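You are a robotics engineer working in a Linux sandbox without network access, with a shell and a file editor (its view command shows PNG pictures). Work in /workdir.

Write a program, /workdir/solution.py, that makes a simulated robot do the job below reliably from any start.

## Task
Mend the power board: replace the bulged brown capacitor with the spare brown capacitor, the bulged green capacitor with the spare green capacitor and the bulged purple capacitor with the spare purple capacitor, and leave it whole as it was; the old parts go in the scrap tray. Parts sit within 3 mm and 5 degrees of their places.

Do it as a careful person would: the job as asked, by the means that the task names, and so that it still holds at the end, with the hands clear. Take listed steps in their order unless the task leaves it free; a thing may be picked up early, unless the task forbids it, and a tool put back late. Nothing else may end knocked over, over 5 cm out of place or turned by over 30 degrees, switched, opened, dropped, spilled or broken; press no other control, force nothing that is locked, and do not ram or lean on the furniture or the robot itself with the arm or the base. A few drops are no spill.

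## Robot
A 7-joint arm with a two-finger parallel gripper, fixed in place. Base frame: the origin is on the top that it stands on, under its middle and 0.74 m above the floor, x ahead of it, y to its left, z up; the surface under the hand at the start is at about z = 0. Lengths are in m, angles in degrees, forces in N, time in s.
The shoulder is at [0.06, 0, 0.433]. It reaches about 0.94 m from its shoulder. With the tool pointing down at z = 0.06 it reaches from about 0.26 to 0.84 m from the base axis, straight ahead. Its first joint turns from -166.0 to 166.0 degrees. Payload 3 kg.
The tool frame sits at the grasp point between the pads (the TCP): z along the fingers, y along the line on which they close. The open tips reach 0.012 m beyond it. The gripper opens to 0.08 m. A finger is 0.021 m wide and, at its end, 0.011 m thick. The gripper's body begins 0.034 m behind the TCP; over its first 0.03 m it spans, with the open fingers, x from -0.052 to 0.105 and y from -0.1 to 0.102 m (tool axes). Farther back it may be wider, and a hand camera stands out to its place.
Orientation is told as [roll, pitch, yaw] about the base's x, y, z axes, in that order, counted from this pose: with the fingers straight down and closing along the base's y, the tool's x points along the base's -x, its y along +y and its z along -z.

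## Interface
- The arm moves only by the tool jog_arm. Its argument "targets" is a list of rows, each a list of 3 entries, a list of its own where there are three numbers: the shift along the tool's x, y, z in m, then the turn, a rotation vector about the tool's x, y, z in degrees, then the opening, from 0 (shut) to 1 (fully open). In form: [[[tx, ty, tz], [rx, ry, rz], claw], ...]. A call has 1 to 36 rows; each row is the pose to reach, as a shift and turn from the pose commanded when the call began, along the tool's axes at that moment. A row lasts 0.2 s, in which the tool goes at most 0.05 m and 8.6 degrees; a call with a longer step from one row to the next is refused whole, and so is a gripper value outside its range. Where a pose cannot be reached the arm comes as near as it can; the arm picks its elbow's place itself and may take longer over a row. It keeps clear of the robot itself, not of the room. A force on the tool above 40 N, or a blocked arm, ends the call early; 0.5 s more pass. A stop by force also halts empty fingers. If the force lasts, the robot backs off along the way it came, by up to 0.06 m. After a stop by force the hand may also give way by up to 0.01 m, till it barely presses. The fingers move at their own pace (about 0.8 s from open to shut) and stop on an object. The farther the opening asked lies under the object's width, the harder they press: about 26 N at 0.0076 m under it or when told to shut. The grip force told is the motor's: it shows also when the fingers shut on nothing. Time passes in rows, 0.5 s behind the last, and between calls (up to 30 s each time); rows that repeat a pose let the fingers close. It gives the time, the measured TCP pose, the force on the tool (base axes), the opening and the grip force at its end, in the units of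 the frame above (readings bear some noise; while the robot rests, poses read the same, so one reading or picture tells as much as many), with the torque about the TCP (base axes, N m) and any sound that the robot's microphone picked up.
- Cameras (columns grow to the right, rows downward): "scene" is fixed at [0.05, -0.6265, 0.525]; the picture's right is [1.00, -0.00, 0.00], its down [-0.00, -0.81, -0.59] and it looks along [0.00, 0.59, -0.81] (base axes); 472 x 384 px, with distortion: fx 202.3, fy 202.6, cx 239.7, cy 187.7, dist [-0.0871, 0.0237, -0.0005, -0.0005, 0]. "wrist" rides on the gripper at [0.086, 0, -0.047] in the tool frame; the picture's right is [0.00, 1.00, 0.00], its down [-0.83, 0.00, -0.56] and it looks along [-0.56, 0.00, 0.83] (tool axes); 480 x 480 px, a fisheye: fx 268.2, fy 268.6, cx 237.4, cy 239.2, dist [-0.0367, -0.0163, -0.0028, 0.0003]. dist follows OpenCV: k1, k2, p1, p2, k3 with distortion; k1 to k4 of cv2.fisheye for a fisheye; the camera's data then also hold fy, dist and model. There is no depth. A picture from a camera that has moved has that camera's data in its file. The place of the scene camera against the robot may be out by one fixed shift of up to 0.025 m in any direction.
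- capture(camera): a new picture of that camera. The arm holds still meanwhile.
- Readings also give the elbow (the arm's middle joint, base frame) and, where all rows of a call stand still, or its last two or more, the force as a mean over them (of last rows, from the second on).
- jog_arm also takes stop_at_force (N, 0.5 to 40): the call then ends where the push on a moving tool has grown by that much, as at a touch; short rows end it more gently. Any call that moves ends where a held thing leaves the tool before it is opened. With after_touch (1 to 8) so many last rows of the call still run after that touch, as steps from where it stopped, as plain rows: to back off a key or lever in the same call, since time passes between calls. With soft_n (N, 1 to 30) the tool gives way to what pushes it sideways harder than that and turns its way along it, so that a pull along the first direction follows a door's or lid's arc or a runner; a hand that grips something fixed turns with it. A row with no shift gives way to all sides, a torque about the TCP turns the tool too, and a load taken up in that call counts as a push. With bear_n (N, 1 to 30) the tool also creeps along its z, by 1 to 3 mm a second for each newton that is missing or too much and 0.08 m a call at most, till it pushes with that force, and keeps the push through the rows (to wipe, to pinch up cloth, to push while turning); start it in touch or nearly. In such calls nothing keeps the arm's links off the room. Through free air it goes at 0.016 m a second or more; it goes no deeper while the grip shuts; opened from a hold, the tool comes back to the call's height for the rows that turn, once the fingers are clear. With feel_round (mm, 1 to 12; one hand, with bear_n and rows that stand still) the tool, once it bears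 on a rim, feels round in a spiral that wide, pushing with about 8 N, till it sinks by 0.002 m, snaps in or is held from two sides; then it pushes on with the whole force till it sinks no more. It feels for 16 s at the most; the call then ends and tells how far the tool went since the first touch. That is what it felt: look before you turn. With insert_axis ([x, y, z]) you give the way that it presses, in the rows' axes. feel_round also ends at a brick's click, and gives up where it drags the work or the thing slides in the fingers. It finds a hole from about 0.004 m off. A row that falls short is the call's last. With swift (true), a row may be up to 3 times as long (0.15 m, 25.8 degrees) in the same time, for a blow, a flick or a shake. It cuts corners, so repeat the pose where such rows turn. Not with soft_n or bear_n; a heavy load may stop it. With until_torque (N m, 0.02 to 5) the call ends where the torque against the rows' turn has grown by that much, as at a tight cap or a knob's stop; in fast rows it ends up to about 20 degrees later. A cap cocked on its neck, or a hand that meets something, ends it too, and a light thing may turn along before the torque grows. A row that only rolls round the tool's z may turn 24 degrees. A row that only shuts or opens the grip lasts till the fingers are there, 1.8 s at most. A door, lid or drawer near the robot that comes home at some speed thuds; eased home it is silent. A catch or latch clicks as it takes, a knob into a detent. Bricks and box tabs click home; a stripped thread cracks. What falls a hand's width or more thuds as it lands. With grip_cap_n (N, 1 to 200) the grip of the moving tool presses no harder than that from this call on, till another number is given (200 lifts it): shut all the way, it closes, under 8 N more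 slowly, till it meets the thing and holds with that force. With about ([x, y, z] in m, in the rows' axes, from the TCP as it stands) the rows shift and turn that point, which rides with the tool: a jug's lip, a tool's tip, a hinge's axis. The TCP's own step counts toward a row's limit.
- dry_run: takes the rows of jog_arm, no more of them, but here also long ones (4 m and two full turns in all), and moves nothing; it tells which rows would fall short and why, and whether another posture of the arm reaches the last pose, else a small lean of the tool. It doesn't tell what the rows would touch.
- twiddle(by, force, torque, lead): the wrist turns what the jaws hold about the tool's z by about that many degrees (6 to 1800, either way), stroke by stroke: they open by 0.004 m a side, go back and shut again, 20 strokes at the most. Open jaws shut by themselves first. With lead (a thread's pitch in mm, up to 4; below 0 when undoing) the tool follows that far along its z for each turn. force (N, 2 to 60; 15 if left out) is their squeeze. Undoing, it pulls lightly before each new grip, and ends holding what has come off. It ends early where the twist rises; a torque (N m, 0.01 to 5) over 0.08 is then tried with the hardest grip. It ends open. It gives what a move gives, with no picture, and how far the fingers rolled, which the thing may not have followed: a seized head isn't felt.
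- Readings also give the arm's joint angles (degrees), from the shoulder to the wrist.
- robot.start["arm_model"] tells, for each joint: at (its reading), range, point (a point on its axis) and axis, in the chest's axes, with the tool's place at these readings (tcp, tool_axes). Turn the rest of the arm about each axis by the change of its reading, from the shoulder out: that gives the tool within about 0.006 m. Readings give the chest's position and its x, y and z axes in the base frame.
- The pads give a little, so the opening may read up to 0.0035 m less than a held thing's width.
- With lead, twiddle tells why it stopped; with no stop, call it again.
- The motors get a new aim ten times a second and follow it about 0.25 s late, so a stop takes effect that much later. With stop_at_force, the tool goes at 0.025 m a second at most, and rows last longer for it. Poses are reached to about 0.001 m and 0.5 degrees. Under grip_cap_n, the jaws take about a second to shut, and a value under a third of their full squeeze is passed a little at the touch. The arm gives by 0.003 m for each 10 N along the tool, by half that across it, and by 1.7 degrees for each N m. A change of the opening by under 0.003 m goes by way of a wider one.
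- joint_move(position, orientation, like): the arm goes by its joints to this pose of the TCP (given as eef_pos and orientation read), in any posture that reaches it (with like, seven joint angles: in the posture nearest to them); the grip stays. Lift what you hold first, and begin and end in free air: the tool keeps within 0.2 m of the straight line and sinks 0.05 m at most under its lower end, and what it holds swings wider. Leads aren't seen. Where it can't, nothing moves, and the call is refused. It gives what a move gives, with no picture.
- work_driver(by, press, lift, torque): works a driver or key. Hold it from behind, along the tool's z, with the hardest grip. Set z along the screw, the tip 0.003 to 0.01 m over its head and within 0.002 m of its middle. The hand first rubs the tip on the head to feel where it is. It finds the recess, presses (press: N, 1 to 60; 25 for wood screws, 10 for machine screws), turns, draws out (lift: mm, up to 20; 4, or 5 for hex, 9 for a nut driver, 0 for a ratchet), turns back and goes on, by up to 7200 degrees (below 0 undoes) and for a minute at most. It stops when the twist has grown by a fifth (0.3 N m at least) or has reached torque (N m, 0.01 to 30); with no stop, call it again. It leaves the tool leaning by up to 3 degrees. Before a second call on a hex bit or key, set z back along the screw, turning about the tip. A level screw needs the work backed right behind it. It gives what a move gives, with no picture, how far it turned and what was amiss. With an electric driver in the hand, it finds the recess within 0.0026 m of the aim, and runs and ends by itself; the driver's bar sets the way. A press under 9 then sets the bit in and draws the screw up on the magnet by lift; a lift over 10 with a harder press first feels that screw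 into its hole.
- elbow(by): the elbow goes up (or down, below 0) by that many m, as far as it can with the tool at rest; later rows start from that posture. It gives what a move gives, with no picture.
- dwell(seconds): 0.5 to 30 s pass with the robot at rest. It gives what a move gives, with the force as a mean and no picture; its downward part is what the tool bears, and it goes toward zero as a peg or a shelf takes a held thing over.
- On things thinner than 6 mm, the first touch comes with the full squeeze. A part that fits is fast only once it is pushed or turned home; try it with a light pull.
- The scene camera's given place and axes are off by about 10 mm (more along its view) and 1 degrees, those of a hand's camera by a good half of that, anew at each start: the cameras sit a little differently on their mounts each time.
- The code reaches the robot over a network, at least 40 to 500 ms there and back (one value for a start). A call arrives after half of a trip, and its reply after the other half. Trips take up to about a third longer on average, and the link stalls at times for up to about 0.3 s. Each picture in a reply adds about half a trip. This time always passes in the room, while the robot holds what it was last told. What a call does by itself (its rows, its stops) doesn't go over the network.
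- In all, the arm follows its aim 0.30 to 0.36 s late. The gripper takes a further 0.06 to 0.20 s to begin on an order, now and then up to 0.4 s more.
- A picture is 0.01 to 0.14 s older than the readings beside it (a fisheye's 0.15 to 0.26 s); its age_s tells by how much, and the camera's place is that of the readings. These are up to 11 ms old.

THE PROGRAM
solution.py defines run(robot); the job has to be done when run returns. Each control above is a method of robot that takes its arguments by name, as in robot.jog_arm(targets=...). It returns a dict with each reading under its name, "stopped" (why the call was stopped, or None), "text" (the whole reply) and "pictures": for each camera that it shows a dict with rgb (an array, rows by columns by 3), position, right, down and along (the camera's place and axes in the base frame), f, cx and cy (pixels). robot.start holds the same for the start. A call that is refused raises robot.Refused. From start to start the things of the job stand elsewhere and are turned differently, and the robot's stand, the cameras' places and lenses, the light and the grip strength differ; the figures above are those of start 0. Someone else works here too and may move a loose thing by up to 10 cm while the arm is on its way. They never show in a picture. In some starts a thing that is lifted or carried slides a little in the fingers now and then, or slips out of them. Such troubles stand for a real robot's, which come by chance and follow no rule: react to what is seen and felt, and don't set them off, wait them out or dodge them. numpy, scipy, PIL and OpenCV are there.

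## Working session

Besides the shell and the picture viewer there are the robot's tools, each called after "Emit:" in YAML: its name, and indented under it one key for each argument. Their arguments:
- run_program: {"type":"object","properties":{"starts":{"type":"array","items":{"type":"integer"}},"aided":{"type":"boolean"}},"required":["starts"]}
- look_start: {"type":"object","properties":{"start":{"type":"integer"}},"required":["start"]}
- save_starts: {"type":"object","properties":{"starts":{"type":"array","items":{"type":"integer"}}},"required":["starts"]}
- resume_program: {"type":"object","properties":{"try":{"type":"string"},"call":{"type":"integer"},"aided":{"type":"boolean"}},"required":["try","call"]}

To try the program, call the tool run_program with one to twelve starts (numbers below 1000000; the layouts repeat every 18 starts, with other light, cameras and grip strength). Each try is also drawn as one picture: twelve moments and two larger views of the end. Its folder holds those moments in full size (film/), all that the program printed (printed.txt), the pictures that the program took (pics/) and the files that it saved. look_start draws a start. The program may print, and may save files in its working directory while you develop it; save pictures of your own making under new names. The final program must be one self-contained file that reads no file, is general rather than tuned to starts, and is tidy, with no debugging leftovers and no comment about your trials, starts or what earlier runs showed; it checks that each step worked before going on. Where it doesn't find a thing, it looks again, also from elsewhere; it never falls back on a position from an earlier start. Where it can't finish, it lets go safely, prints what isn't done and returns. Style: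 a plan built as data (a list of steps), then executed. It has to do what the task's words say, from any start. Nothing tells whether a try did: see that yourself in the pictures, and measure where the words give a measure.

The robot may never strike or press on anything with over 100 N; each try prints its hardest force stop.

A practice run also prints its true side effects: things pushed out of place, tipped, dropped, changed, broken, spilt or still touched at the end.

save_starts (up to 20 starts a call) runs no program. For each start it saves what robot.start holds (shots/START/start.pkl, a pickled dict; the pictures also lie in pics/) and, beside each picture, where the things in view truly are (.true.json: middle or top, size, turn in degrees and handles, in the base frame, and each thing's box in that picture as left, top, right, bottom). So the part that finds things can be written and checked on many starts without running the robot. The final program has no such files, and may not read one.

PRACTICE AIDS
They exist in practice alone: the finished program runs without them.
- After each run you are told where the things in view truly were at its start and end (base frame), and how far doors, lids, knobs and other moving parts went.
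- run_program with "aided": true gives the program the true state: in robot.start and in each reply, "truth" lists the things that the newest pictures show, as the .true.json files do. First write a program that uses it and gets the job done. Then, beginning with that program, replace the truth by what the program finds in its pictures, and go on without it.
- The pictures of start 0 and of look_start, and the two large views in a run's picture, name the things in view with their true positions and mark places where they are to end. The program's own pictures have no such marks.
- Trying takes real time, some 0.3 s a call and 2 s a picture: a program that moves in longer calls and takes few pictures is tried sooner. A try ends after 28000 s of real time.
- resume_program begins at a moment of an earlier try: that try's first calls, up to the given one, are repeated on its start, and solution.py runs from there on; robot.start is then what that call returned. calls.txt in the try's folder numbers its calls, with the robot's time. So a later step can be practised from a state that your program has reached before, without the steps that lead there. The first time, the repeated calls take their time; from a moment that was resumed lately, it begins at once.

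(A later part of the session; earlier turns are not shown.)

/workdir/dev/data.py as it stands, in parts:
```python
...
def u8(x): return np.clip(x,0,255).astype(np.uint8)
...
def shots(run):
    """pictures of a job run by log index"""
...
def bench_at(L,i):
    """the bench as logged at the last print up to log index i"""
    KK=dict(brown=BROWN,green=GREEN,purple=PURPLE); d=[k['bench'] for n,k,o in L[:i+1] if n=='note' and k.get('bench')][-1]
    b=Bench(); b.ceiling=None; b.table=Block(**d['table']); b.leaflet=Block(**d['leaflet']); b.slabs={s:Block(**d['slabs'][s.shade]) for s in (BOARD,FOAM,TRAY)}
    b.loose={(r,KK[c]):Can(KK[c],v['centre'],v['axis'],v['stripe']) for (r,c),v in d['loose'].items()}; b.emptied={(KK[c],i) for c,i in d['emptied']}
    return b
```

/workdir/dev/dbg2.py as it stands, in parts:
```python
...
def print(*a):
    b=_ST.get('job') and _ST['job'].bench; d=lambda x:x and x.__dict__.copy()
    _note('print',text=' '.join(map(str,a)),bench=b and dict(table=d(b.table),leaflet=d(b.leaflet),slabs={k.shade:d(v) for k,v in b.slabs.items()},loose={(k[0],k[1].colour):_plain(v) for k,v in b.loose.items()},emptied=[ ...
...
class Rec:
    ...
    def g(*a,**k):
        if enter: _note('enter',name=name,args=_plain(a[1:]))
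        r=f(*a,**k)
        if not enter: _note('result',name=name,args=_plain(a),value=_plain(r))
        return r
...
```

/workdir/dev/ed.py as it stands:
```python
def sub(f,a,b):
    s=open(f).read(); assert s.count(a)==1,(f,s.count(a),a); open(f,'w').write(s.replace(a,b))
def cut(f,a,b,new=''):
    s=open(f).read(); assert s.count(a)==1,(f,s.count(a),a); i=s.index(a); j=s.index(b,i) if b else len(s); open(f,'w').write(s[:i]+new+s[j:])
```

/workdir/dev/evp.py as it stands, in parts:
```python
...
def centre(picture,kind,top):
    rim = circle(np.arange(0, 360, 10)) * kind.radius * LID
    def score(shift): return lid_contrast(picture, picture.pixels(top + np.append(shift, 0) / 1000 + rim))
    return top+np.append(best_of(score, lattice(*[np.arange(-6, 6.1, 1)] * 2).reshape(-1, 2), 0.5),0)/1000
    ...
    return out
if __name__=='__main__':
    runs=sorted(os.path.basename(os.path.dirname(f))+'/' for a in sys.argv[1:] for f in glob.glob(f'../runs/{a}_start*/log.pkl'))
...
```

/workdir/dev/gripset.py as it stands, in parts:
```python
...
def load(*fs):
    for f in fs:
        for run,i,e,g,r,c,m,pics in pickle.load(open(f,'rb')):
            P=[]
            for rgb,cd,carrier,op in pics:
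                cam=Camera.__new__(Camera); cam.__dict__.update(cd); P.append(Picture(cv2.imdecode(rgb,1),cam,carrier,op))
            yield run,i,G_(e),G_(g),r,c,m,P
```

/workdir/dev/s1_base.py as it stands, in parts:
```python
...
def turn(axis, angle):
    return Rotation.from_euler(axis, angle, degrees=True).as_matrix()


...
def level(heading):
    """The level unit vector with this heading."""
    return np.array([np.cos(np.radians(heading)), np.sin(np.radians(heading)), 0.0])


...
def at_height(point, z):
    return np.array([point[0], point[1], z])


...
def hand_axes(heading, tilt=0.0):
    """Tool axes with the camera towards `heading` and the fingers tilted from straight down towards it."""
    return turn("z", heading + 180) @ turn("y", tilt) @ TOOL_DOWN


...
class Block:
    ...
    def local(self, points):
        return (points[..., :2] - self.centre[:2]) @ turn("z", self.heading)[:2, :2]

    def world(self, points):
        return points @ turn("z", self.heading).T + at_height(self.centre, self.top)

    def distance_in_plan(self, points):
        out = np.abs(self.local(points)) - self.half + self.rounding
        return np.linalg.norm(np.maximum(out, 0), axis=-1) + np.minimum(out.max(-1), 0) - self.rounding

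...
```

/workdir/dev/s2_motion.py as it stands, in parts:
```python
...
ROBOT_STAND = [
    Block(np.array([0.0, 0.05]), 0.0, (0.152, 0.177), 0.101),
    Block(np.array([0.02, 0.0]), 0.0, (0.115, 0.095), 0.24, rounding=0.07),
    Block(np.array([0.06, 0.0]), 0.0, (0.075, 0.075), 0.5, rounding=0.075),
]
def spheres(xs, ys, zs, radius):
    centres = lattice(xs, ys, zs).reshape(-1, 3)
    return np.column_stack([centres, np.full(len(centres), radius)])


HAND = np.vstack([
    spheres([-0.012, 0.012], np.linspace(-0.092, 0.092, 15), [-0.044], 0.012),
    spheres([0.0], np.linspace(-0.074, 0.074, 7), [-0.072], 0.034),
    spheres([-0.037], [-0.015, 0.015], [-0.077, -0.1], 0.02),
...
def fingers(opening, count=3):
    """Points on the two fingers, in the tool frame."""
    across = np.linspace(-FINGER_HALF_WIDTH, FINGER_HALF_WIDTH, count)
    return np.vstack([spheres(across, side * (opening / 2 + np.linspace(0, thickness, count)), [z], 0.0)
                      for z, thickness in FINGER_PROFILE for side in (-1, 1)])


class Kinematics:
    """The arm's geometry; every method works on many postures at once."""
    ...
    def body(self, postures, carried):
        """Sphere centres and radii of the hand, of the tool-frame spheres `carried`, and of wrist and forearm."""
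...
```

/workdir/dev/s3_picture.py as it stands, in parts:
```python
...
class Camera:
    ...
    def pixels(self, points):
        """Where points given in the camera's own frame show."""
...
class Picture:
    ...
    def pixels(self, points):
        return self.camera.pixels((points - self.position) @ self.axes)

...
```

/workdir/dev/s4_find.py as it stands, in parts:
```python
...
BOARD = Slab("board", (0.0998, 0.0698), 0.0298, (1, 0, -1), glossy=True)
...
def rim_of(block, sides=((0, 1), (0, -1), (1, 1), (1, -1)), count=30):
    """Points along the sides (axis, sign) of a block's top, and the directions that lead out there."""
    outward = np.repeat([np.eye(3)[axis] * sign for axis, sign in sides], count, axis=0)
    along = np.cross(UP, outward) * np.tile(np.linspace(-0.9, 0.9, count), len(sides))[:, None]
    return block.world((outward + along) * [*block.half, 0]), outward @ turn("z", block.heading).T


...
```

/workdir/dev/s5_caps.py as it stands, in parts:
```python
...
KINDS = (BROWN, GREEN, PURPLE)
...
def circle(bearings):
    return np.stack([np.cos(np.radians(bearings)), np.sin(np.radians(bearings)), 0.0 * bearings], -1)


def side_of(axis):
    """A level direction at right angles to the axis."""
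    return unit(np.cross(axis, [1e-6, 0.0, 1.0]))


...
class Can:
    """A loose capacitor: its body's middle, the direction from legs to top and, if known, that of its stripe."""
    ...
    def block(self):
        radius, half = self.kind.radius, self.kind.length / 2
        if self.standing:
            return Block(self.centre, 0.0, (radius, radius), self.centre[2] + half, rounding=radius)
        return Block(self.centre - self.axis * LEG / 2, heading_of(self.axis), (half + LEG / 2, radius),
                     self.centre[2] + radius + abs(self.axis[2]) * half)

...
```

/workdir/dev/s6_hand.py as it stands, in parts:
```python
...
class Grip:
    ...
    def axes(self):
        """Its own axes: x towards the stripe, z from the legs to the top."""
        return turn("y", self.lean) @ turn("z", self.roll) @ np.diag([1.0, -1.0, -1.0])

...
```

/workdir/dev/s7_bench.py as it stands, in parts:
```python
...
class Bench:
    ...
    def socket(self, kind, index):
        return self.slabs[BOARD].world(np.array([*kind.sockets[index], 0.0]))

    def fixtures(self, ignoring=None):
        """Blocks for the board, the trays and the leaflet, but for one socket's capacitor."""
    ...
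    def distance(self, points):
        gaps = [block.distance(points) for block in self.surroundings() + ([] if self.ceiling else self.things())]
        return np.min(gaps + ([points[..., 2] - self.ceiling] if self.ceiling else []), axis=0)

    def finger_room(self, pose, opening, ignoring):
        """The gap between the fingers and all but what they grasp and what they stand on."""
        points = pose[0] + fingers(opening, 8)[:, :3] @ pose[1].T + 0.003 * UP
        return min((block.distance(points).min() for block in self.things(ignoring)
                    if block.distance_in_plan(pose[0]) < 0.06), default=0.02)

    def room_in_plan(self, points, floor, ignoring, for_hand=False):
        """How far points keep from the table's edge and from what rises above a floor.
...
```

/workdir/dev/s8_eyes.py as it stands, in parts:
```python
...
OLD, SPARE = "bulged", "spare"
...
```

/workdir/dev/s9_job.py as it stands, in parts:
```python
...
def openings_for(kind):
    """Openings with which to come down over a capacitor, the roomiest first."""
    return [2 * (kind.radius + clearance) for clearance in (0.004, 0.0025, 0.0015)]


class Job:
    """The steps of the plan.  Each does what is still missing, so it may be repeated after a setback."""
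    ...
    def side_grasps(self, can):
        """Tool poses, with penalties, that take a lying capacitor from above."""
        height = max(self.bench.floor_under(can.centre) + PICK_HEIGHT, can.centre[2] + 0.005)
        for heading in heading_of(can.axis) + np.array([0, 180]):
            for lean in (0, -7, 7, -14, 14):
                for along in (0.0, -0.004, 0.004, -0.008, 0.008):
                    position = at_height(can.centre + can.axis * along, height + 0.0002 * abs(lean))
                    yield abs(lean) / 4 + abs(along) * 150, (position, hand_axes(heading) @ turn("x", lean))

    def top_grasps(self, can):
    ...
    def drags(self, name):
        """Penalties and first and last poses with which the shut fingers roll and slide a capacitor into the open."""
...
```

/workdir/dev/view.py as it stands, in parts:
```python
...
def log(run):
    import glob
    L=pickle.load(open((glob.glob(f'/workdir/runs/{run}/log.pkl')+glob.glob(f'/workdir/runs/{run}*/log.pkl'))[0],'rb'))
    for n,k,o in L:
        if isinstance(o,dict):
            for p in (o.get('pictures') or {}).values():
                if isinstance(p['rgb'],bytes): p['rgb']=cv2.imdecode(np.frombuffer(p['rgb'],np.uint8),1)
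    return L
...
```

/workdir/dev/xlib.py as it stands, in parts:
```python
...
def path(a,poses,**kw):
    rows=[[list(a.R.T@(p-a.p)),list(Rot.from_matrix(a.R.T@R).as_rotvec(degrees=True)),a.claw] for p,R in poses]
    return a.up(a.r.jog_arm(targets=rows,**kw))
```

View /workdir/v/a.png

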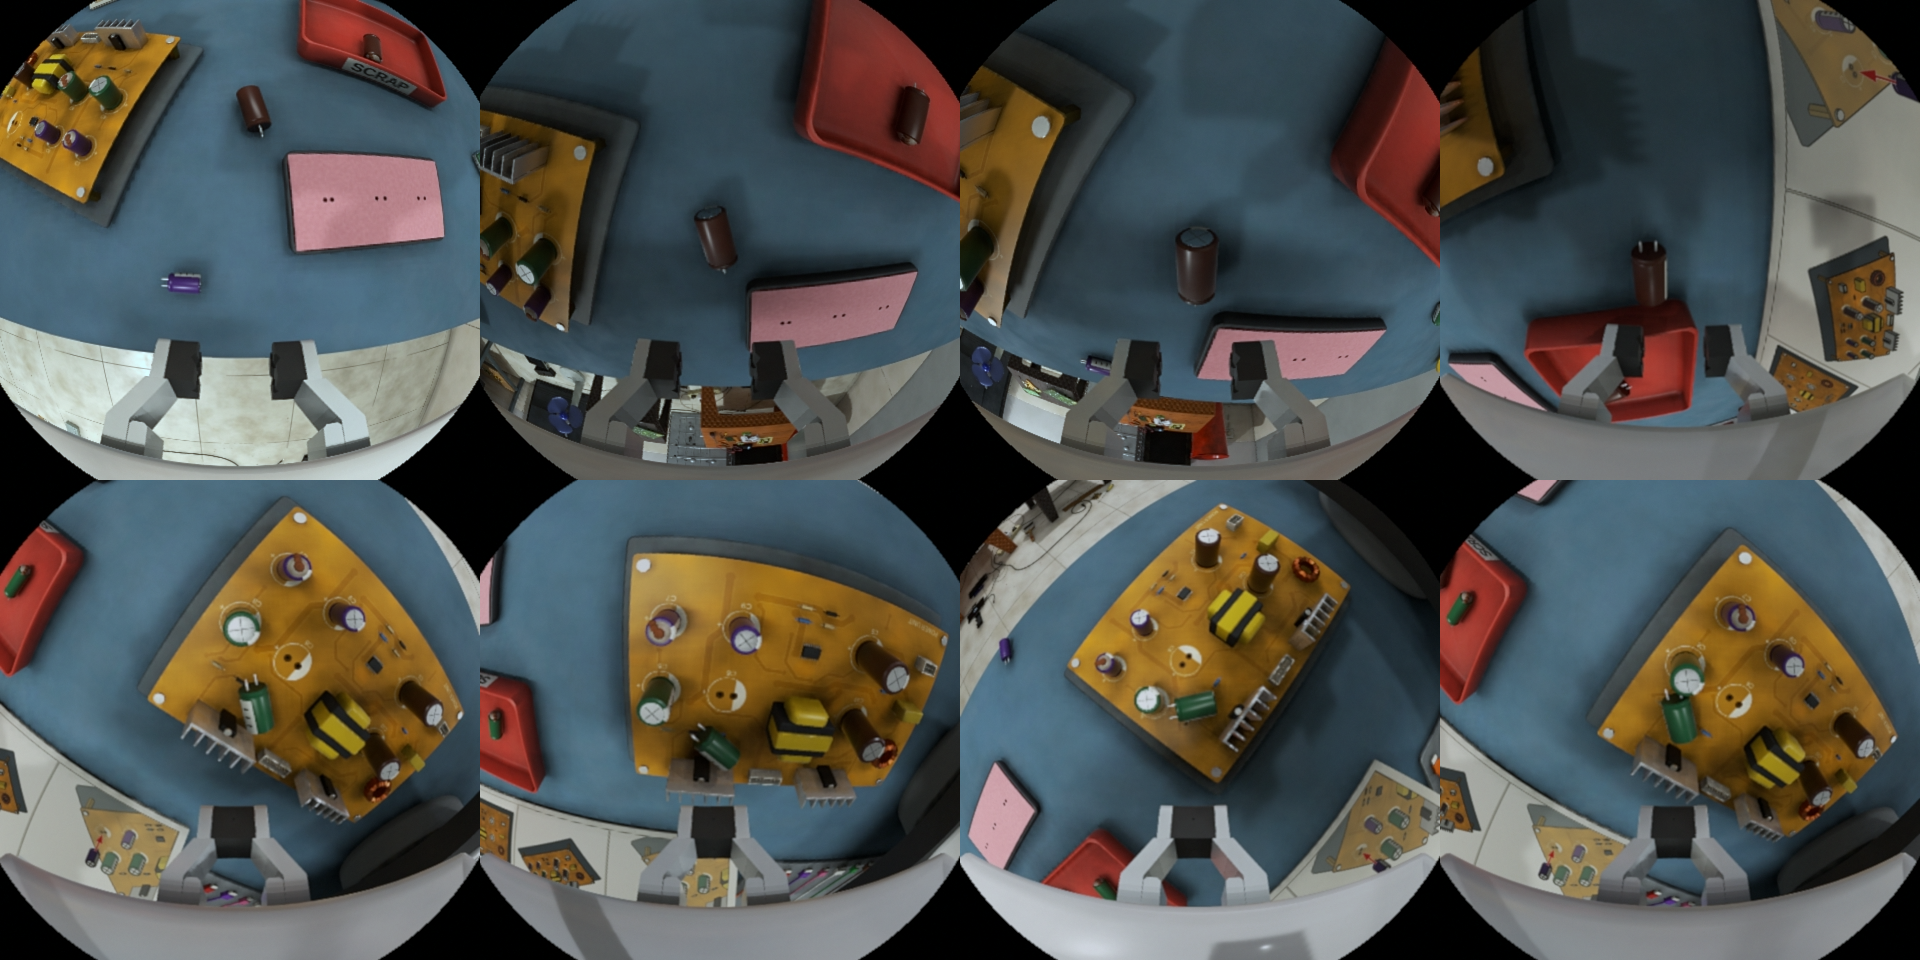

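```bash
cd /workdir/dev; tail -3 ../runs/051_start3011/calls.txt; cat > ../solution.py <<'EOF'
import numpy as np
from scipy.spatial.transform import Rotation
def run(robot):
    cap=np.array([372.7,76.4,0])/1000; u=np.array([0.966,0.259,0]); v=np.array([0.259,-0.966,0])
    R=Rotation.from_euler('z',-75,degrees=True).as_matrix()@np.diag([-1.,1,-1])
    o=robot.joint_move(position=[0.47,0.065,0.09],orientation=[0,0,-75])
    def go(p,step=0.03,**k):
        nonlocal o
        d=R.T@(p-np.array(o['eef_pos'])); n=int(np.linalg.norm(d)/step)+1
        o=robot.jog_arm(targets=[[(d*(i+1)/n).tolist(),[0,0,0],0.0] for i in range(n)],**k)
    for along in (80,94,104,110,116):
        s=''
        for across in (10,24,30,36,42,48):
            p=cap+u*along/1000+v*across/1000
            go(p+[0,0,0.034]); go(p+[0,0,0.0135],0.002,stop_at_force=2.0)
            s+=f"  {across}:{o['eef_pos'][2]*1000:.1f}{'*' if o['stopped'] else ' '}"
            go(np.array(o['eef_pos'])*[1,1,0]+[0,0,0.034])
        print(along,s)
EOF
```

```text
564 698.8 s dwell
565 698.9 s capture
566 700.4 s jog_arm
```

Emit:
resume_program:
  try: "051_start3011"
  call: 566

```text
start 3011: the program ran to its end; ended at 851 s after 91 calls; force stops 2, the hardest at 40 N; side effects: none; picture: runs/052_start3011/film.png
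truly, at the start (base frame, m): dead power board middle [0.297, 0.108, 0.031], turned -24.0 degrees; spare brown capacitor middle [0.459, -0.021, 0.009], turned -19.0 degrees; spare green capacitor middle [0.724, 0.064, 0.008], turned 37.0 degrees; spare purple capacitor middle [0.422, -0.048, 0.006], turned -91.0 degrees; bulged brown capacitor middle [0.255, 0.087, 0.045], turned -24.0 degrees; bulged green capacitor middle [0.34, 0.091, 0.041], turned -24.0 degrees; bulged purple capacitor middle [0.356, 0.043, 0.039], turned -24.0 degrees; scrap top [0.589, 0.175, 0.004], turned -9.0 degrees; repair leaflet middle [0.476, 0.38, 0.133], turned 5.0 degrees; orange plug middle [0.216, 0.328, 0.009], turned 0.0 degrees; orange lead middle [0.216, 0.441, 0.006]; red plug middle [0.181, 0.328, 0.009], turned 0.0 degrees; red lead middle [0.181, 0.441, 0.006]; purple plug middle [0.146, 0.328, 0.009], turned 0.0 degrees; purple lead middle [0.146, 0.441, 0.006]; pink plug middle [0.111, 0.328, 0.009], turned 0.0 degrees
truly, at the end (base frame, m): dead power board middle [0.297, 0.108, 0.031], turned -24.0 degrees; spare brown capacitor middle [0.255, 0.087, 0.043], turned -24.0 degrees; spare green capacitor middle [0.599, 0.023, 0.021], turned -166.0 degrees; spare purple capacitor middle [0.525, -0.003, 0.019], turned -175.0 degrees; bulged brown capacitor middle [0.583, 0.159, 0.013], turned 165.0 degrees; bulged purple capacitor middle [0.549, 0.202, 0.01], turned 19.0 degrees; scrap top [0.589, 0.175, 0.004], turned -9.0 degrees; spares tray middle [0.562, 0.011, 0.007], turned 3.0 degrees; scrap tray middle [0.589, 0.175, 0.014], turned -9.0 degrees; repair leaflet middle [0.476, 0.38, 0.133], turned 5.0 degrees; dust blower middle [0.735, 0.313, 0.059],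 turned 180.0 degrees; swab tube middle [0.805, 0.313, 0.047], turned 0.0 degrees; dusting brush middle [0.73, 0.383, 0.065], turned 180.0 degrees; screen spray middle [0.8, 0.383, 0.062], turned 0.0 degrees
80   10:21.2*  24:20.9*  30:20.8*  36:21.0*  42:13.5   48:13.3 
94   10:20.9*  24:20.9*  30:20.5*  36:21.0*  42:12.7   48:14.1 
104   10:20.8*  24:20.9*  30:21.1*  36:20.9*  42:14.2   48:13.4 
110   10:12.4   24:12.5   30:14.5   36:12.5   42:13.1   48:13.4 
116   10:12.5   24:13.0   30:13.7   36:13.5   42:14.0   48:13.3
```

```bash
cd /workdir/dev; cat > ../solution.py <<'EOF'
import numpy as np
from scipy.spatial.transform import Rotation
def run(robot):
    cap=np.array([372.7,76.4,0])/1000
    for yaw,xs in ((-24,(48,60,72,84,96,108,116)),(156,(-46,-52,-58))):
        R=Rotation.from_euler('z',yaw,degrees=True).as_matrix()@np.diag([-1.,1,-1])
        o=robot.joint_move(position=[0.46,0.04,0.1],orientation=[0,0,yaw])
        def go(p,step=0.03,**k):
            nonlocal o
            d=R.T@(p-np.array(o['eef_pos'])); n=int(np.linalg.norm(d)/step)+1
            o=robot.jog_arm(targets=[[(d*(i+1)/n).tolist(),[0,0,0],0.0] for i in range(n)],**k)
        for x in xs:
            s=''
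            for y in (0,-16,-24,-32,-44):
                p=cap-R[:,0]*x/1000-R[:,1]*y/1000*np.sign(x)
                go(p+[0,0,0.034]); go(p+[0,0,0.0135],0.002,stop_at_force=2.0)
                s+=f"  {y}:{o['eef_pos'][2]*1000:.1f}{'*' if o['stopped'] else ' '}"
                go(np.array(o['eef_pos'])*[1,1,0]+[0,0,0.034])
            print(x,s)
        go(np.array(o['eef_pos'])*[1,1,0]+[0,0,0.1])
EOF
```

```text
(no output)
```

Emit:
resume_program:
  try: "051_start3011"
  call: 566

```text
start 3011: the program ran to its end; ended at 960 s after 154 calls; force stops 0; side effects: none; picture: runs/053_start3011/film.png
truly, at the start (base frame, m): dead power board middle [0.297, 0.108, 0.031], turned -24.0 degrees; spare brown capacitor middle [0.459, -0.021, 0.009], turned -19.0 degrees; spare green capacitor middle [0.724, 0.064, 0.008], turned 37.0 degrees; spare purple capacitor middle [0.422, -0.048, 0.006], turned -91.0 degrees; bulged brown capacitor middle [0.255, 0.087, 0.045], turned -24.0 degrees; bulged green capacitor middle [0.34, 0.091, 0.041], turned -24.0 degrees; bulged purple capacitor middle [0.356, 0.043, 0.039], turned -24.0 degrees; scrap top [0.589, 0.175, 0.004], turned -9.0 degrees; repair leaflet middle [0.476, 0.38, 0.133], turned 5.0 degrees; orange plug middle [0.216, 0.328, 0.009], turned 0.0 degrees; orange lead middle [0.216, 0.441, 0.006]; red plug middle [0.181, 0.328, 0.009], turned 0.0 degrees; red lead middle [0.181, 0.441, 0.006]; purple plug middle [0.146, 0.328, 0.009], turned 0.0 degrees; purple lead middle [0.146, 0.441, 0.006]; pink plug middle [0.111, 0.328, 0.009], turned 0.0 degrees
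truly, at the end (base frame, m): dead power board middle [0.297, 0.108, 0.031], turned -24.0 degrees; spare brown capacitor middle [0.255, 0.087, 0.043], turned -24.0 degrees; spare green capacitor middle [0.599, 0.022, 0.021], turned -166.0 degrees; spare purple capacitor middle [0.525, -0.003, 0.02], turned -175.0 degrees; bulged brown capacitor middle [0.583, 0.159, 0.013], turned 165.0 degrees; bulged green capacitor middle [0.634, 0.173, 0.012], turned -135.0 degrees; bulged purple capacitor middle [0.549, 0.202, 0.01], turned 19.0 degrees; scrap top [0.589, 0.175, 0.004], turned -9.0 degrees; spares tray middle [0.562, 0.011, 0.007], turned 3.0 degrees; scrap tray middle [0.589, 0.175, 0.014], turned -9.0 degrees; repair leaflet middle [0.476, 0.38, 0.133], turned 5.0 degrees; orange plug middle [0.216, 0.328, 0.009], turned 0.0 degrees; dust blower middle [0.735, 0.313, 0.059], turned 180.0 degrees; dusting brush middle [0.73, 0.383, 0.065], turned 180.0 degrees; swab tube middle [0.805, 0.313, 0.047], turned 0.0 degrees; white plug middle [0.076, 0.328, 0.009], turned 0.0 degrees
48   0:12.3   -16:12.8   -24:14.7   -32:14.0   -44:13.8 
60   0:13.2   -16:14.0   -24:14.3   -32:14.6   -44:13.4 
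72   0:12.6   -16:14.4   -24:13.9   -32:14.1   -44:13.6 
84   0:13.6   -16:14.7   -24:14.2   -32:12.9   -44:13.1 
96   0:13.1   -16:13.0   -24:13.2   -32:13.3   -44:12.3 
108   0:12.6   -16:13.4   -24:12.9   -32:13.9   -44:13.4 
116   0:13.7   -16:24.9*  -24:24.0*  -32:14.5   -44:13.7 
-46   0:15.4   -16:12.6   -24:14.7   -32:13.9   -44:14.9*
-52   0:14.1   -16:13.5   -24:14.2   -32:14.9   -44:14.6 
-58   0:13.0   -16:13.6   -24:13.7   -32:14.3   -44:12.7
```

```bash
cd /workdir/dev; cat > t2.py <<'EOF'
from data import *
import glob
rows=[]
for f in sorted(glob.glob('../runs/04[6-9]_start*/log.pkl')+glob.glob('../runs/05[01]_start*/log.pkl')):
    L=pickle.load(open(f,'rb')); K=Kinematics(L[0][2]); prev=None
    for i,(n,k,o) in enumerate(L):
        if n=='joint_move':
            ref=isinstance(o,str); q=np.array(k['like']); blk=(not ref) and bool(o['stopped'])
            rows.append((f.split('/')[2],i,ref,blk,q if ref or blk else np.array(o['joint angles']),prev,K, o if ref else ''))
        if isinstance(o,dict) and 'joint angles' in o: prev=np.array(o['joint angles'])
pickle.dump([(a,b,c,d,e,f,h) for a,b,c,d,e,f,g,h in rows],open('../v/jm.pkl','wb')); pickle.dump(L[0][2],open('../v/st.pkl','wb'))
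print(len(rows),sum(r[2] for r in rows),sum(r[3] for r in rows))
import collections; print(collections.Counter(r[7][:60] for r in rows if r[2]))
EOF
timeout 570 python t2.py; cat > t3.py <<'EOF'
from data import *
R=pickle.load(open('../v/jm.pkl','rb')); K=Kinematics(pickle.load(open('../v/st.pkl','rb')))
def gap(q):
    c,r=K.body(q[None],fingers(0.03)); g=np.array([b.distance(c[0,:-3])-r[:-3] for b in ROBOT_STAND]); return g.min(1)*1000,g.min(0).argmin()
last=None
for run,i,ref,blk,q,prev,t in R:
    if (ref or blk) and (run,i//8)!=last: print(run,i,'BLK' if blk else 'ref',np.round(q).astype(int),np.round(prev).astype(int),gap(q)[0].round(),gap(q)[1],t[8:40]); last=(run,i//8)
EOF
python t3.py | tail -60
```

```text
8353 335 3
Counter({'REFUSED it found no way there; nothing moved': 335})
048_start2011 153 ref [  61   19  -47  164 -100  -14  -53] [  38   20  -23  161 -112   -7  -43] [106.  91.  64.] 138 it found no way there; nothing m
049_start2012 254 ref [ -11  -15   -2  150 -164  -33   73] [-22 -10   9 138 -98  11  51] [256. 149.  95.] 36 it found no way there; nothing m
049_start2012 529 ref [   2   33   -7  135  -73    0 -132] [  -1   32  -16  138 -142  -14 -183] [275. 231. 198.] 138 it found no way there; nothing m
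049_start2013 154 ref [ -2  24 -13 143 -61   7 -61] [ -12   16  -25  161 -125   -8  -36] [251. 216. 164.] 138 it found no way there; nothing m
049_start2013 251 ref [  12   -5  -32  153 -164  -31  107] [  -6    5  -12  143 -106    9   81] [201. 112.  91.] 36 it found no way there; nothing m
049_start2013 288 ref [ -14   -3  -13  173 -129   13 -209] [  -5   -1  -21  170 -133   12 -203] [82. 54. 14.] 138 it found no way there; nothing m
049_start2015 308 ref [-66  18  23 158 133  -9  35] [-48  27  -1 142  82   8  69] [54. 74. 85.] 49 it found no way there; nothing m
049_start2015 344 ref [ 40  37 -42 165 149  10 -43] [ 38   4 -56 163 127 -20 -43] [22.  7. 23.] 30 it found no way there; nothing m
049_start2015 352 ref [ 45  19 -54 167 136  -6 -41] [ 43  20 -51 166 132  -5 -35] [72. 22. 41.] 30 it found no way there; nothing m
049_start2015 360 ref [ 44  20 -52 167 132  -5 -35] [ 43  20 -51 166 132  -5 -35] [74. 29. 47.] 30 it found no way there; nothing m
049_start2015 368 ref [ 36  36 -42 164 154   8 -52] [ 41  19 -51 166 131  -6 -35] [22.  7. 23.] 30 it found no way there; nothing m
049_start2016 559 ref [ -83   30  -31  127  -92  -10 -177] [ -87   30  -13  113  -56    9 -183] [294. 264. 234.] 138 it found no way there; nothing m
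049_start2017 253 ref [  32  -14  -10  148 -164  -33  104] [ 21  -2   8 126 -95  12  81] [259. 166. 111.] 46 it found no way there; nothing m
049_start2017 526 ref [  41   37   -9  127  -70    3 -178] [  33   33  -19  137 -140  -16 -180] [221. 250. 232.] 30 it found no way there; nothing m
049_start30011 160 ref [ 23  25 -10 141 -66   9 -29] [  31   15  -23  161 -130   -8   12] [243. 228. 174.] 138 it found no way there; nothing m
049_start30011 590 ref [  21   31  -12  133  -71    2 -132] [  25   28  -27  142 -137  -18 -151] [300. 247. 207.] 138 it found no way there; nothing m
049_start52345 523 ref [  39   37   -9  127  -71    3 -132] [  32   33  -18  136 -141  -15 -178] [253. 250. 232.] 138 it found no way there; nothing m
049_start63457 377 ref [   1   25   -5  144  -84   -2 -168] [  17   25  -23  144 -143  -16 -178] [219. 208. 158.] 138 it found no way there; nothing m
049_start63457 595 ref [  -2   27   -5  142  -85   -2 -162] [   8   27  -22  140 -144  -18 -169] [236. 218. 169.] 138 it found no way there; nothing m
049_start74568 203 ref [ -45    7  -20  136 -109  -10    4] [-52  16  -5 125 -52  13 -57] [296. 289. 180.] 138 it found no way there; nothing m
049_start74568 264 ref [ -41  -18    3  148 -164  -33  119] [ -49  -13    1  137 -100   10   92] [272. 182. 113.] 46 it found no way there; nothing m
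049_start85679 616 ref [ -45   30  -13  135  -70    0 -172] [ -48   28  -26  140 -140  -19 -166] [247. 231. 200.] 138 it found no way there; nothing m
050_start2001 41 ref [  35   32  -69  161 -118  -11   24] [  -3   28  -44  159 -124  -13  -37] [69. 43. 56.] 36 it found no way there; nothing m
050_start2001 48 ref [  35   32  -69  161 -118  -11   24] [  37   36  -73  160 -118  -17   17] [69. 43. 56.] 36 it found no way there; nothing m
050_start2001 533 ref [-43  26   7 143  81  -2  55] [-64  26  27 144 138 -17  77] [187. 200. 163.] 138 it found no way there; nothing m
050_start2001 885 ref [ -51   29   -2  136  -89   -2 -166] [ -41   30  -17  134 -154  -20 -170] [217. 225. 194.] 138 it found no way there; nothing m
050_start2003 428 ref [ 25  30 -11 134 -73   3 -43] [  34   26  -26  144 -140  -17   25] [278. 245. 204.] 138 it found no way there; nothing m
050_start2013 973 ref [   3   30  -33  141 -112  -20 -112] [-39  25   2 154 -73   1 -74] [203. 201. 170.] 138 it found no way there; nothing m
050_start2014 696 ref [  43   27  -35  148 -110  -18 -143] [  4  24  -2 156 -78  -1 -96] [122. 138. 141.] 0 it found no way there; nothing m
050_start2014 758 ref [  19   35   -6  130  -49    4 -110] [  22   36  -13  130  -99   -8 -146] [287. 244. 218.] 138 it found no way there; nothing m
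051_start3006 38 ref [ 38  37 -70 163 161   3 101] [ 54  25 -97 158 151 -12  95] [128.  75.  38.] 46 it found no way there; nothing m
051_start3006 40 ref [ 38  37 -70 163 161   3 101] [ 46  32 -83 161 157  -5  97] [128.  75.  38.] 46 it found no way there; nothing m
051_start3006 48 ref [ 44  33 -80 162 158  -2  99] [ 50  29 -89 160 154  -7  97] [159.  94.  51.] 46 it found no way there; nothing m
051_start3007 253 ref [  19  -15    1  150 -162  -30   99] [ 14  -3  12 127 -94  14  78] [251. 160. 104.] 46 it found no way there; nothing m
051_start3007 548 ref [ 40  34  -9 134 -70  -1   2] [  33   33  -19  137 -138  -16   -1] [177. 224. 200.] 36 it found no way there; nothing m
051_start3008 251 ref [  -3   -7   -5  156 -162  -30   94] [ -21   -2    8  153 -106    8   65] [192.  91.  65.] 36 it found no way there; nothing m
051_start3008 256 ref [ -24   22    1  159 -144    1   41] [ -12    7   -4  158 -149  -15   63] [38. 22. 23.] 36 it found no way there; nothing m
051_start3008 264 ref [ -24   22    1  159 -144    1   41] [ -18   20   -4  158 -147   -2   47] [38. 22. 23.] 36 it found no way there; nothing m
051_start3008 272 ref [ -15   19   -7  159 -144   -2   43] [ -14   18   -8  160 -142   -3   40] [51. 24. 26.] 36 it found no way there; nothing m
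051_start3008 281 ref [ -19   22   -1  158 -150    0   50] [  -8   18  -15  160 -138   -4   36] [38. 22. 23.] 36 it found no way there; nothing m
051_start3008 289 ref [ -19   22   -1  158 -150    0   50] [  -4   19  -17  159 -141   -5   40] [38. 22. 23.] 36 it found no way there; nothing m
051_start3008 441 ref [  7  26 -11 142 -73   0 -62] [  14   25  -28  146 -135  -16   -6] [266. 222. 170.] 138 it found no way there; nothing m
051_start3009 41 ref [  30   29  -68  161 -122   -8   24] [  -5   26  -45  159 -124  -12  -41] [67. 41. 56.] 36 it found no way there; nothing m
051_start3009 48 ref [  12   27  -57  161 -118   -9  -14] [  13   27  -58  161 -118   -9  -14] [47. 48. 66.] 58 it found no way there; nothing m
051_start3009 62 ref [  30   29  -68  161 -122   -8   24] [  39   13  -87  141 -159  -31  -24] [67. 41. 56.] 36 it found no way there; nothing m
051_start3009 64 ref [  30   29  -68  161 -122   -8   24] [  35   22  -78  152 -138  -20   -3] [67. 41. 56.] 36 it found no way there; nothing m
051_start3009 73 ref [  30   29  -68  161 -122   -8   24] [  46   36  -85  161 -121  -20   20] [67. 41. 56.] 36 it found no way there; nothing m
051_start3009 409 ref [-44  26  -6 141 -82  -1 -19] [ -31   26  -23  142 -144  -17  -11] [192. 212. 175.] 138 it found no way there; nothing m
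051_start3010 339 ref [ -9  28  16 142  65  -1  64] [-33  26  38 149 120 -18  83] [264. 217. 169.] 138 it found no way there; nothing m
051_start3011 419 ref [ 13  32  10 128  73   6  28] [  1  25  26 144 139 -17  88] [300. 263. 229.] 138 it found no way there; nothing m
051_start3012 163 ref [  12   26   15  139   65    5 -103] [  8  20  29 154 131 -13 -46] [256. 230. 183.] 138 it found no way there; nothing m
051_start3012 259 ref [ -1  18  35 152 142 -16 -81] [-27  33  19 140  90  37 -38] [107.  92.  95.] 30 it found no way there; nothing m
051_start3012 321 ref [   6   34   15  126   68    3 -114] [ -3  29  31 138 137 -21 -63] [314. 271. 238.] 138 it found no way there; nothing m
051_start3012 369 ref [ -15   23  -18  152 -128   -9    7] [-10  28  -1 134 -60  12 -50] [76. 80. 90.] 14 it found no way there; nothing m
051_start3013 54 ref [ -17   17    7  161 -149   -1 -129] [  20   14  -21  159 -151  -10 -176] [55. 20. 22.] 30 it found no way there; nothing m
051_start3013 57 ref [   2   15   -7  160 -150   -5 -152] [  10   14  -12  159 -153   -7 -161] [68. 30. 30.] 30 it found no way there; nothing m
051_start3013 252 ref [ -25   13   33  158  145  -12 -185] [ -34   27   20  143  107   26 -120] [104.  63.  67.] 36 it found no way there; nothing m
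051_start3013 315 ref [  -1   27   12  140   70    2 -130] [ -14   24   26  147  136  -15 -130] [269. 228. 179.] 138 it found no way there; nothing m
051_start3017 257 ref [  30  -14   -7  147 -162  -30  116] [ 14  -9   5 136 -92  12  87] [266. 180. 115.] 46 it found no way there; nothing m
051_start3017 320 ref [ 25  29 -14 135 -70   0 -25] [  34   28  -27  140 -140  -19   24] [269. 243. 199.] 138 it found no way there; nothing m
```

```bash
cd /workdir/dev; cat > e1.py <<'EOF'
from ed import *
sub('s2_motion.py','''    spheres([-0.012, 0.012], np.linspace(-0.092, 0.092, 15), [-0.044], 0.012),
''','''    spheres(np.linspace(-0.024, 0.024, 4), np.linspace(-0.094, 0.094, 13), [-0.042], 0.008),
    spheres([-0.018, 0.018], [-0.088, 0.088], [-0.06, -0.085], 0.016),
''')
sub('s9_job.py','''                for along in (0.0, -0.004, 0.004, -0.008, 0.008):
                    position = at_height(can.centre + can.axis * along, height + 0.0002 * abs(lean))
                    yield abs(lean) / 4 + abs(along) * 150, (position, hand_axes(heading) @ turn("x", lean))
''','''                axes, rise = hand_axes(heading) @ turn("x", lean), height + 0.0002 * abs(lean) - can.centre[2]
                for along in (0.0, -0.004, 0.004, -0.008, 0.008):
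                    position = can.centre + can.axis * along + axes[:, 2] * rise / axes[2, 2]
                    yield abs(lean) / 4 + abs(along) * 150, (position, axes)
''')
EOF
python e1.py; python tr.py 051_start3010/ 484 506 | cut -c1-200; for r in 048_start20*; do :; done; grep -l "slipped" ../runs/04*/printed.txt ../runs/05*/printed.txt; python - <<'EOF'
from data import *
G=shots('051_start3010/'); L=G.log; b=bench_at(L,564); board=b.slabs[BOARD]
ims=[]
for i in (518,527,542):
    p=G[i]; im=cv2.resize(u8(p.rgb),None,fx=2.5,fy=2.5,interpolation=cv2.INTER_CUBIC)
    for blk in b.fixtures()[3:13]:
        for z,c in ((blk.top,(255,0,0)),(BOARD.top,(0,255,255))):
            if blk.top<0.03: continue
            pts=rim_of(blk)[0] if not blk.rounding else blk.centre+circle(np.arange(0,360,10))*blk.rounding
            pts=pts.copy(); pts[:,2]=z
            for x,y in (p.pixels(pts)+0.5)*2.5: cv2.circle(im,(int(x),int(y)),1,c,-1)
    x,y=(p.pixels(board.world(np.zeros(3)))*2.5).astype(int); ims.append(np.pad(im,((450,450),(450,450),(0,0)))[y+450-380:y+450+380,x+450-380:x+450+380])
cv2.imwrite('../v/a.png',np.hstack(ims[:2])[...,::-1])
EOF
```

```text
485   capture
486     fit_can (can(green [602.6 -77.7  25.5] U) 0.441)
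487   c316 t386 jog_a  [602.8 -78.1  65.2] [  0   0 155] F [ 0.6 -0.2 -0.4] op24.2  
488   c317 t388 jog_a {'stop_at_force': 4.0} [602.2 -77.8  35.1] [  0   0 155] F [0.8 0.3 0.2] op24.2  
489   c318 t389 jog_a  [602.1 -77.8  35. ] [  0   0 155] F [-0.4 -0.3 -0.1] op15.1  
490   c319 t391 jog_a  [602.  -77.4  79.9] [  0   0 155] F [-0.2 -0.5  0.5] op15.1  
492   capture
493     locate_grip (grip([ 0.4 -0.1 -2.7] l0.8 r150.0) 0.522)
494     find_roll (grip([ 0.4 -0.1 -2.7] l0.8 r151.0) 0.858)
495 == seat_spare (green)
496 == plug (board ((0.046 0.002)) (180))
498   c323 t395 joint  [614.9 -79.5 109.2] [  0   0 155] F [-0.3  0.2 -0.6] op15.1  
499   c324 t398 joint  [361.6 -38.5 126.8] [  0  -1 159] F [ 0.2 -0.9  0.6] op15.1  
500   c325 t399 joint  [349.4 -37.2  97.3] [  0  -1 159] F [ 0.2 -0.2 -1.3] op0.0  
501 >>> the fingers are empty
502 == recover ()
503 >>> the spare green capacitor has slipped out of the fingers
505   c327 t401 jog_a  [349.3 -37.2  97.3] [  0  -1 159] F [-0.3  0.8  0.3] op0.0  stopped in row 1: the held thing left the tool; the commanded pose is 
506 == take_spare (green)
../runs/043_start0/printed.txt
../runs/043_start1/printed.txt
../runs/043_start2/printed.txt
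../runs/043_start3/printed.txt
../runs/043_start4/printed.txt
../runs/043_start6/printed.txt
../runs/043_start7/printed.txt
../runs/043_start8/printed.txt
../runs/043_start9/printed.txt
../runs/044_start0/printed.txt
../runs/044_start10/printed.txt
../runs/044_start11/printed.txt
../runs/044_start12/printed.txt
../runs/044_start13/printed.txt
../runs/044_start14/printed.txt
../runs/044_start15/printed.txt
../runs/044_start16/printed.txt
../runs/044_start17/printed.txt
../runs/044_start2/printed.txt
../runs/048_start2001/printed.txt
../runs/048_start2006/printed.txt
../runs/051_start3010/printed.txt
```

View /workdir/v/a.png

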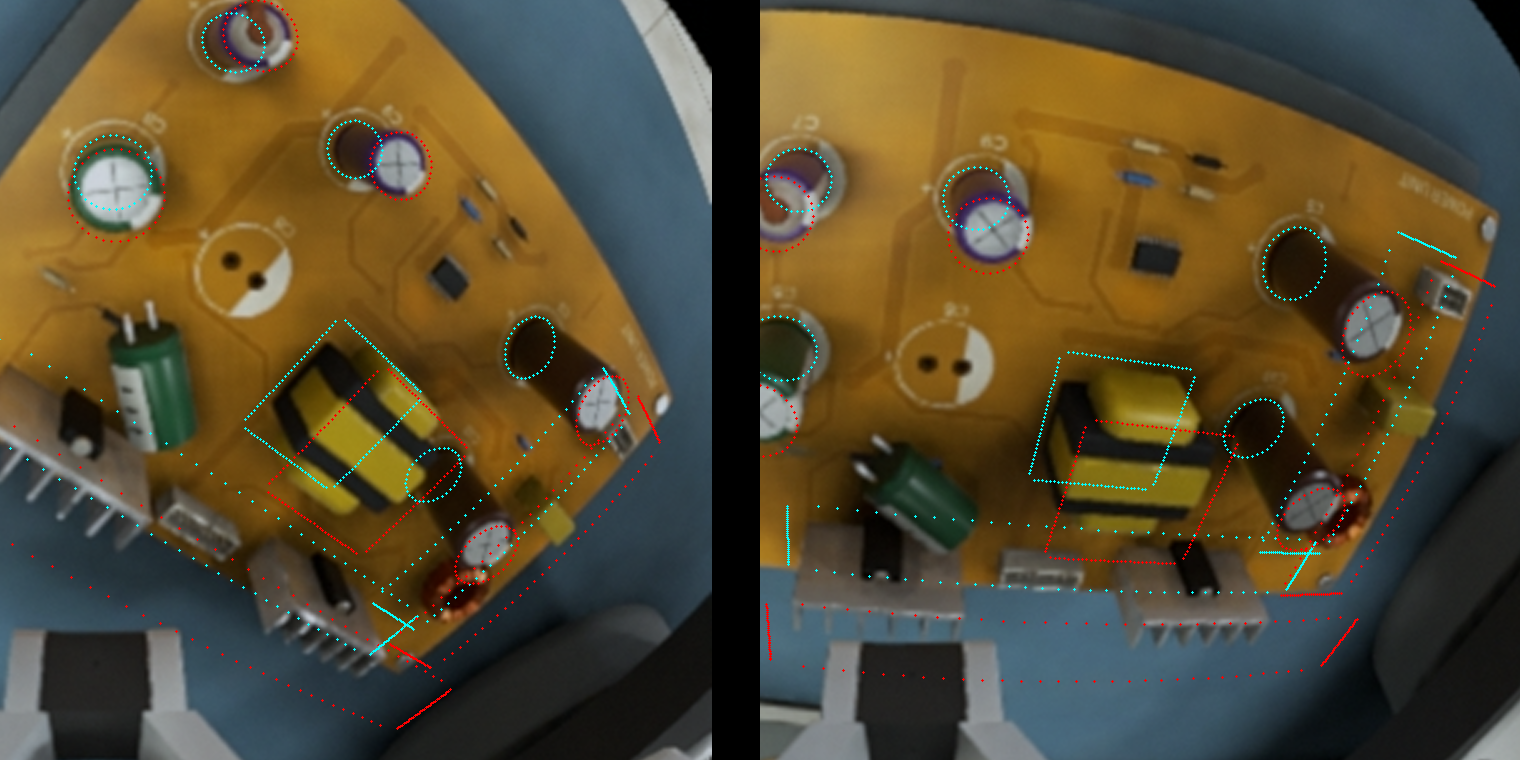

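```bash
cd /workdir/dev; cat > dsim.py <<'EOF'
"""offline: random rests on the board, ideal drags; how often does the planner reach a grasp"""
from data import *
import sys,time
from multiprocessing import Pool
L=log('051_start3010/'); st=L[0][2]
class R: start=st; Refused=Exception
def setup(seed):
    rng=np.random.default_rng(seed); job=Job(R()); b=bench_at(L,564); b.loose={}; job.bench=job.arm.bench=job.eyes.bench=b
    kind=KINDS[seed%3]; b.emptied={(kind,0)}; name=(SPARE,kind); job.arm.random=rng
    while True:
        c=b.socket(kind,0)+np.append(rng.normal(0,0.028,2),kind.radius); can=Can(kind,c,level(rng.uniform(0,360)))
        if b.slabs[BOARD].distance_in_plan(c)<-0.004 and b.room_in_plan(rim_of(can.block())[0],BOARD.top,name)>-0.0015 and b.room_in_plan(c,BOARD.top,name)>0: break
    b.loose[name]=can; return job,name
def graspable(job,name,k):
    can=job.bench.loose[name]; o=openings_for(can.kind)[k]
    return any(job.bench.finger_room(p,o,name)>0.001 for _,p in job.side_grasps(can))
def one(seed):
    job,name=setup(seed); b=job.bench; t=time.process_time(); path=[b.loose[name]]
    for n in range(9):
        if graspable(job,name,1): return seed,n,True,time.process_time()-t,path
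        can=b.loose[name]
        for pen,first,last in sorted(job.drags(name),key=lambda d:d[0]):
            if min(b.finger_room(p,0.0,name) for p in (first,last))>0.001: break
        else: return seed,n,graspable(job,name,2),time.process_time()-t,path
        d=last[0]-first[0]; side=side_of(can.axis); tw=last[1]@first[1].T
        c=can.centre+d-side*(d@side)/2 if np.allclose(tw,np.eye(3)) else at_height(last[0]+tw@(can.centre-first[0]),can.centre[2])
        b.loose[name]=replace(can,centre=c+np.append(job.arm.random.normal(0,0.001,2),0),axis=turn('z',job.arm.random.normal(0,3))@tw@can.axis); path.append(b.loose[name])
    return seed,n,graspable(job,name,2),time.process_time()-t,path
if __name__=='__main__':
    out=Pool(2).map(one,range(int(sys.argv[1])),chunksize=3)
    for k in range(3):
        o=[x for x in out if x[0]%3==k]; print(KINDS[k].colour,'ok',sum(x[2] for x in o),'of',len(o),'drags',np.bincount([x[1] for x in o if x[2]]),'cpu/drag',round(sum(x[3] for x in o)/sum(x[1]+(not x[2]) for x in o),2))
    job,name=setup(0); b=job.bench; board=b.slabs[BOARD]; ims=[]
    for k in range(3):
        im=np.full((480,640,3),255,np.uint8); b.emptied={(KINDS[k],0)}
        px=lambda p:(board.local(p)*[3000,-3000]+[320,240]).astype(np.int32)
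        def draw(blk,c):
            pts=blk.centre[:2]+circle(np.arange(0,360,20))[:,:2]*blk.rounding if blk.rounding else blk.world(np.array([[1,1,0],[1,-1,0],[-1,-1,0],[-1,1,0]])*[*blk.half,0])
            cv2.polylines(im,[px(pts)],True,c,1)
        for blk in b.fixtures(): draw(blk,(0,0,0))
        for x in out:
            if x[0]%3==k and not x[2]:
                draw(x[4][-1].block(),(0,0,255)); cv2.polylines(im,[px(np.array([c.centre for c in x[4]]))],False,(255,0,0),1); cv2.putText(im,str(x[0]),tuple(map(int,px(x[4][-1].centre))),0,0.4,(0,120,0),1)
        ims.append(im)
    cv2.imwrite('../v/a.png',np.hstack(ims))
EOF
time timeout 570 python dsim.py 150
```

```text
brown ok 50 of 50 drags [36 12  2] cpu/drag 0.26
green ok 40 of 50 drags [24 13  3] cpu/drag 0.34
purple ok 47 of 50 drags [39  8] cpu/drag 0.35
real	0m12.228s
user	0m23.306s
sys	0m0.113s
```

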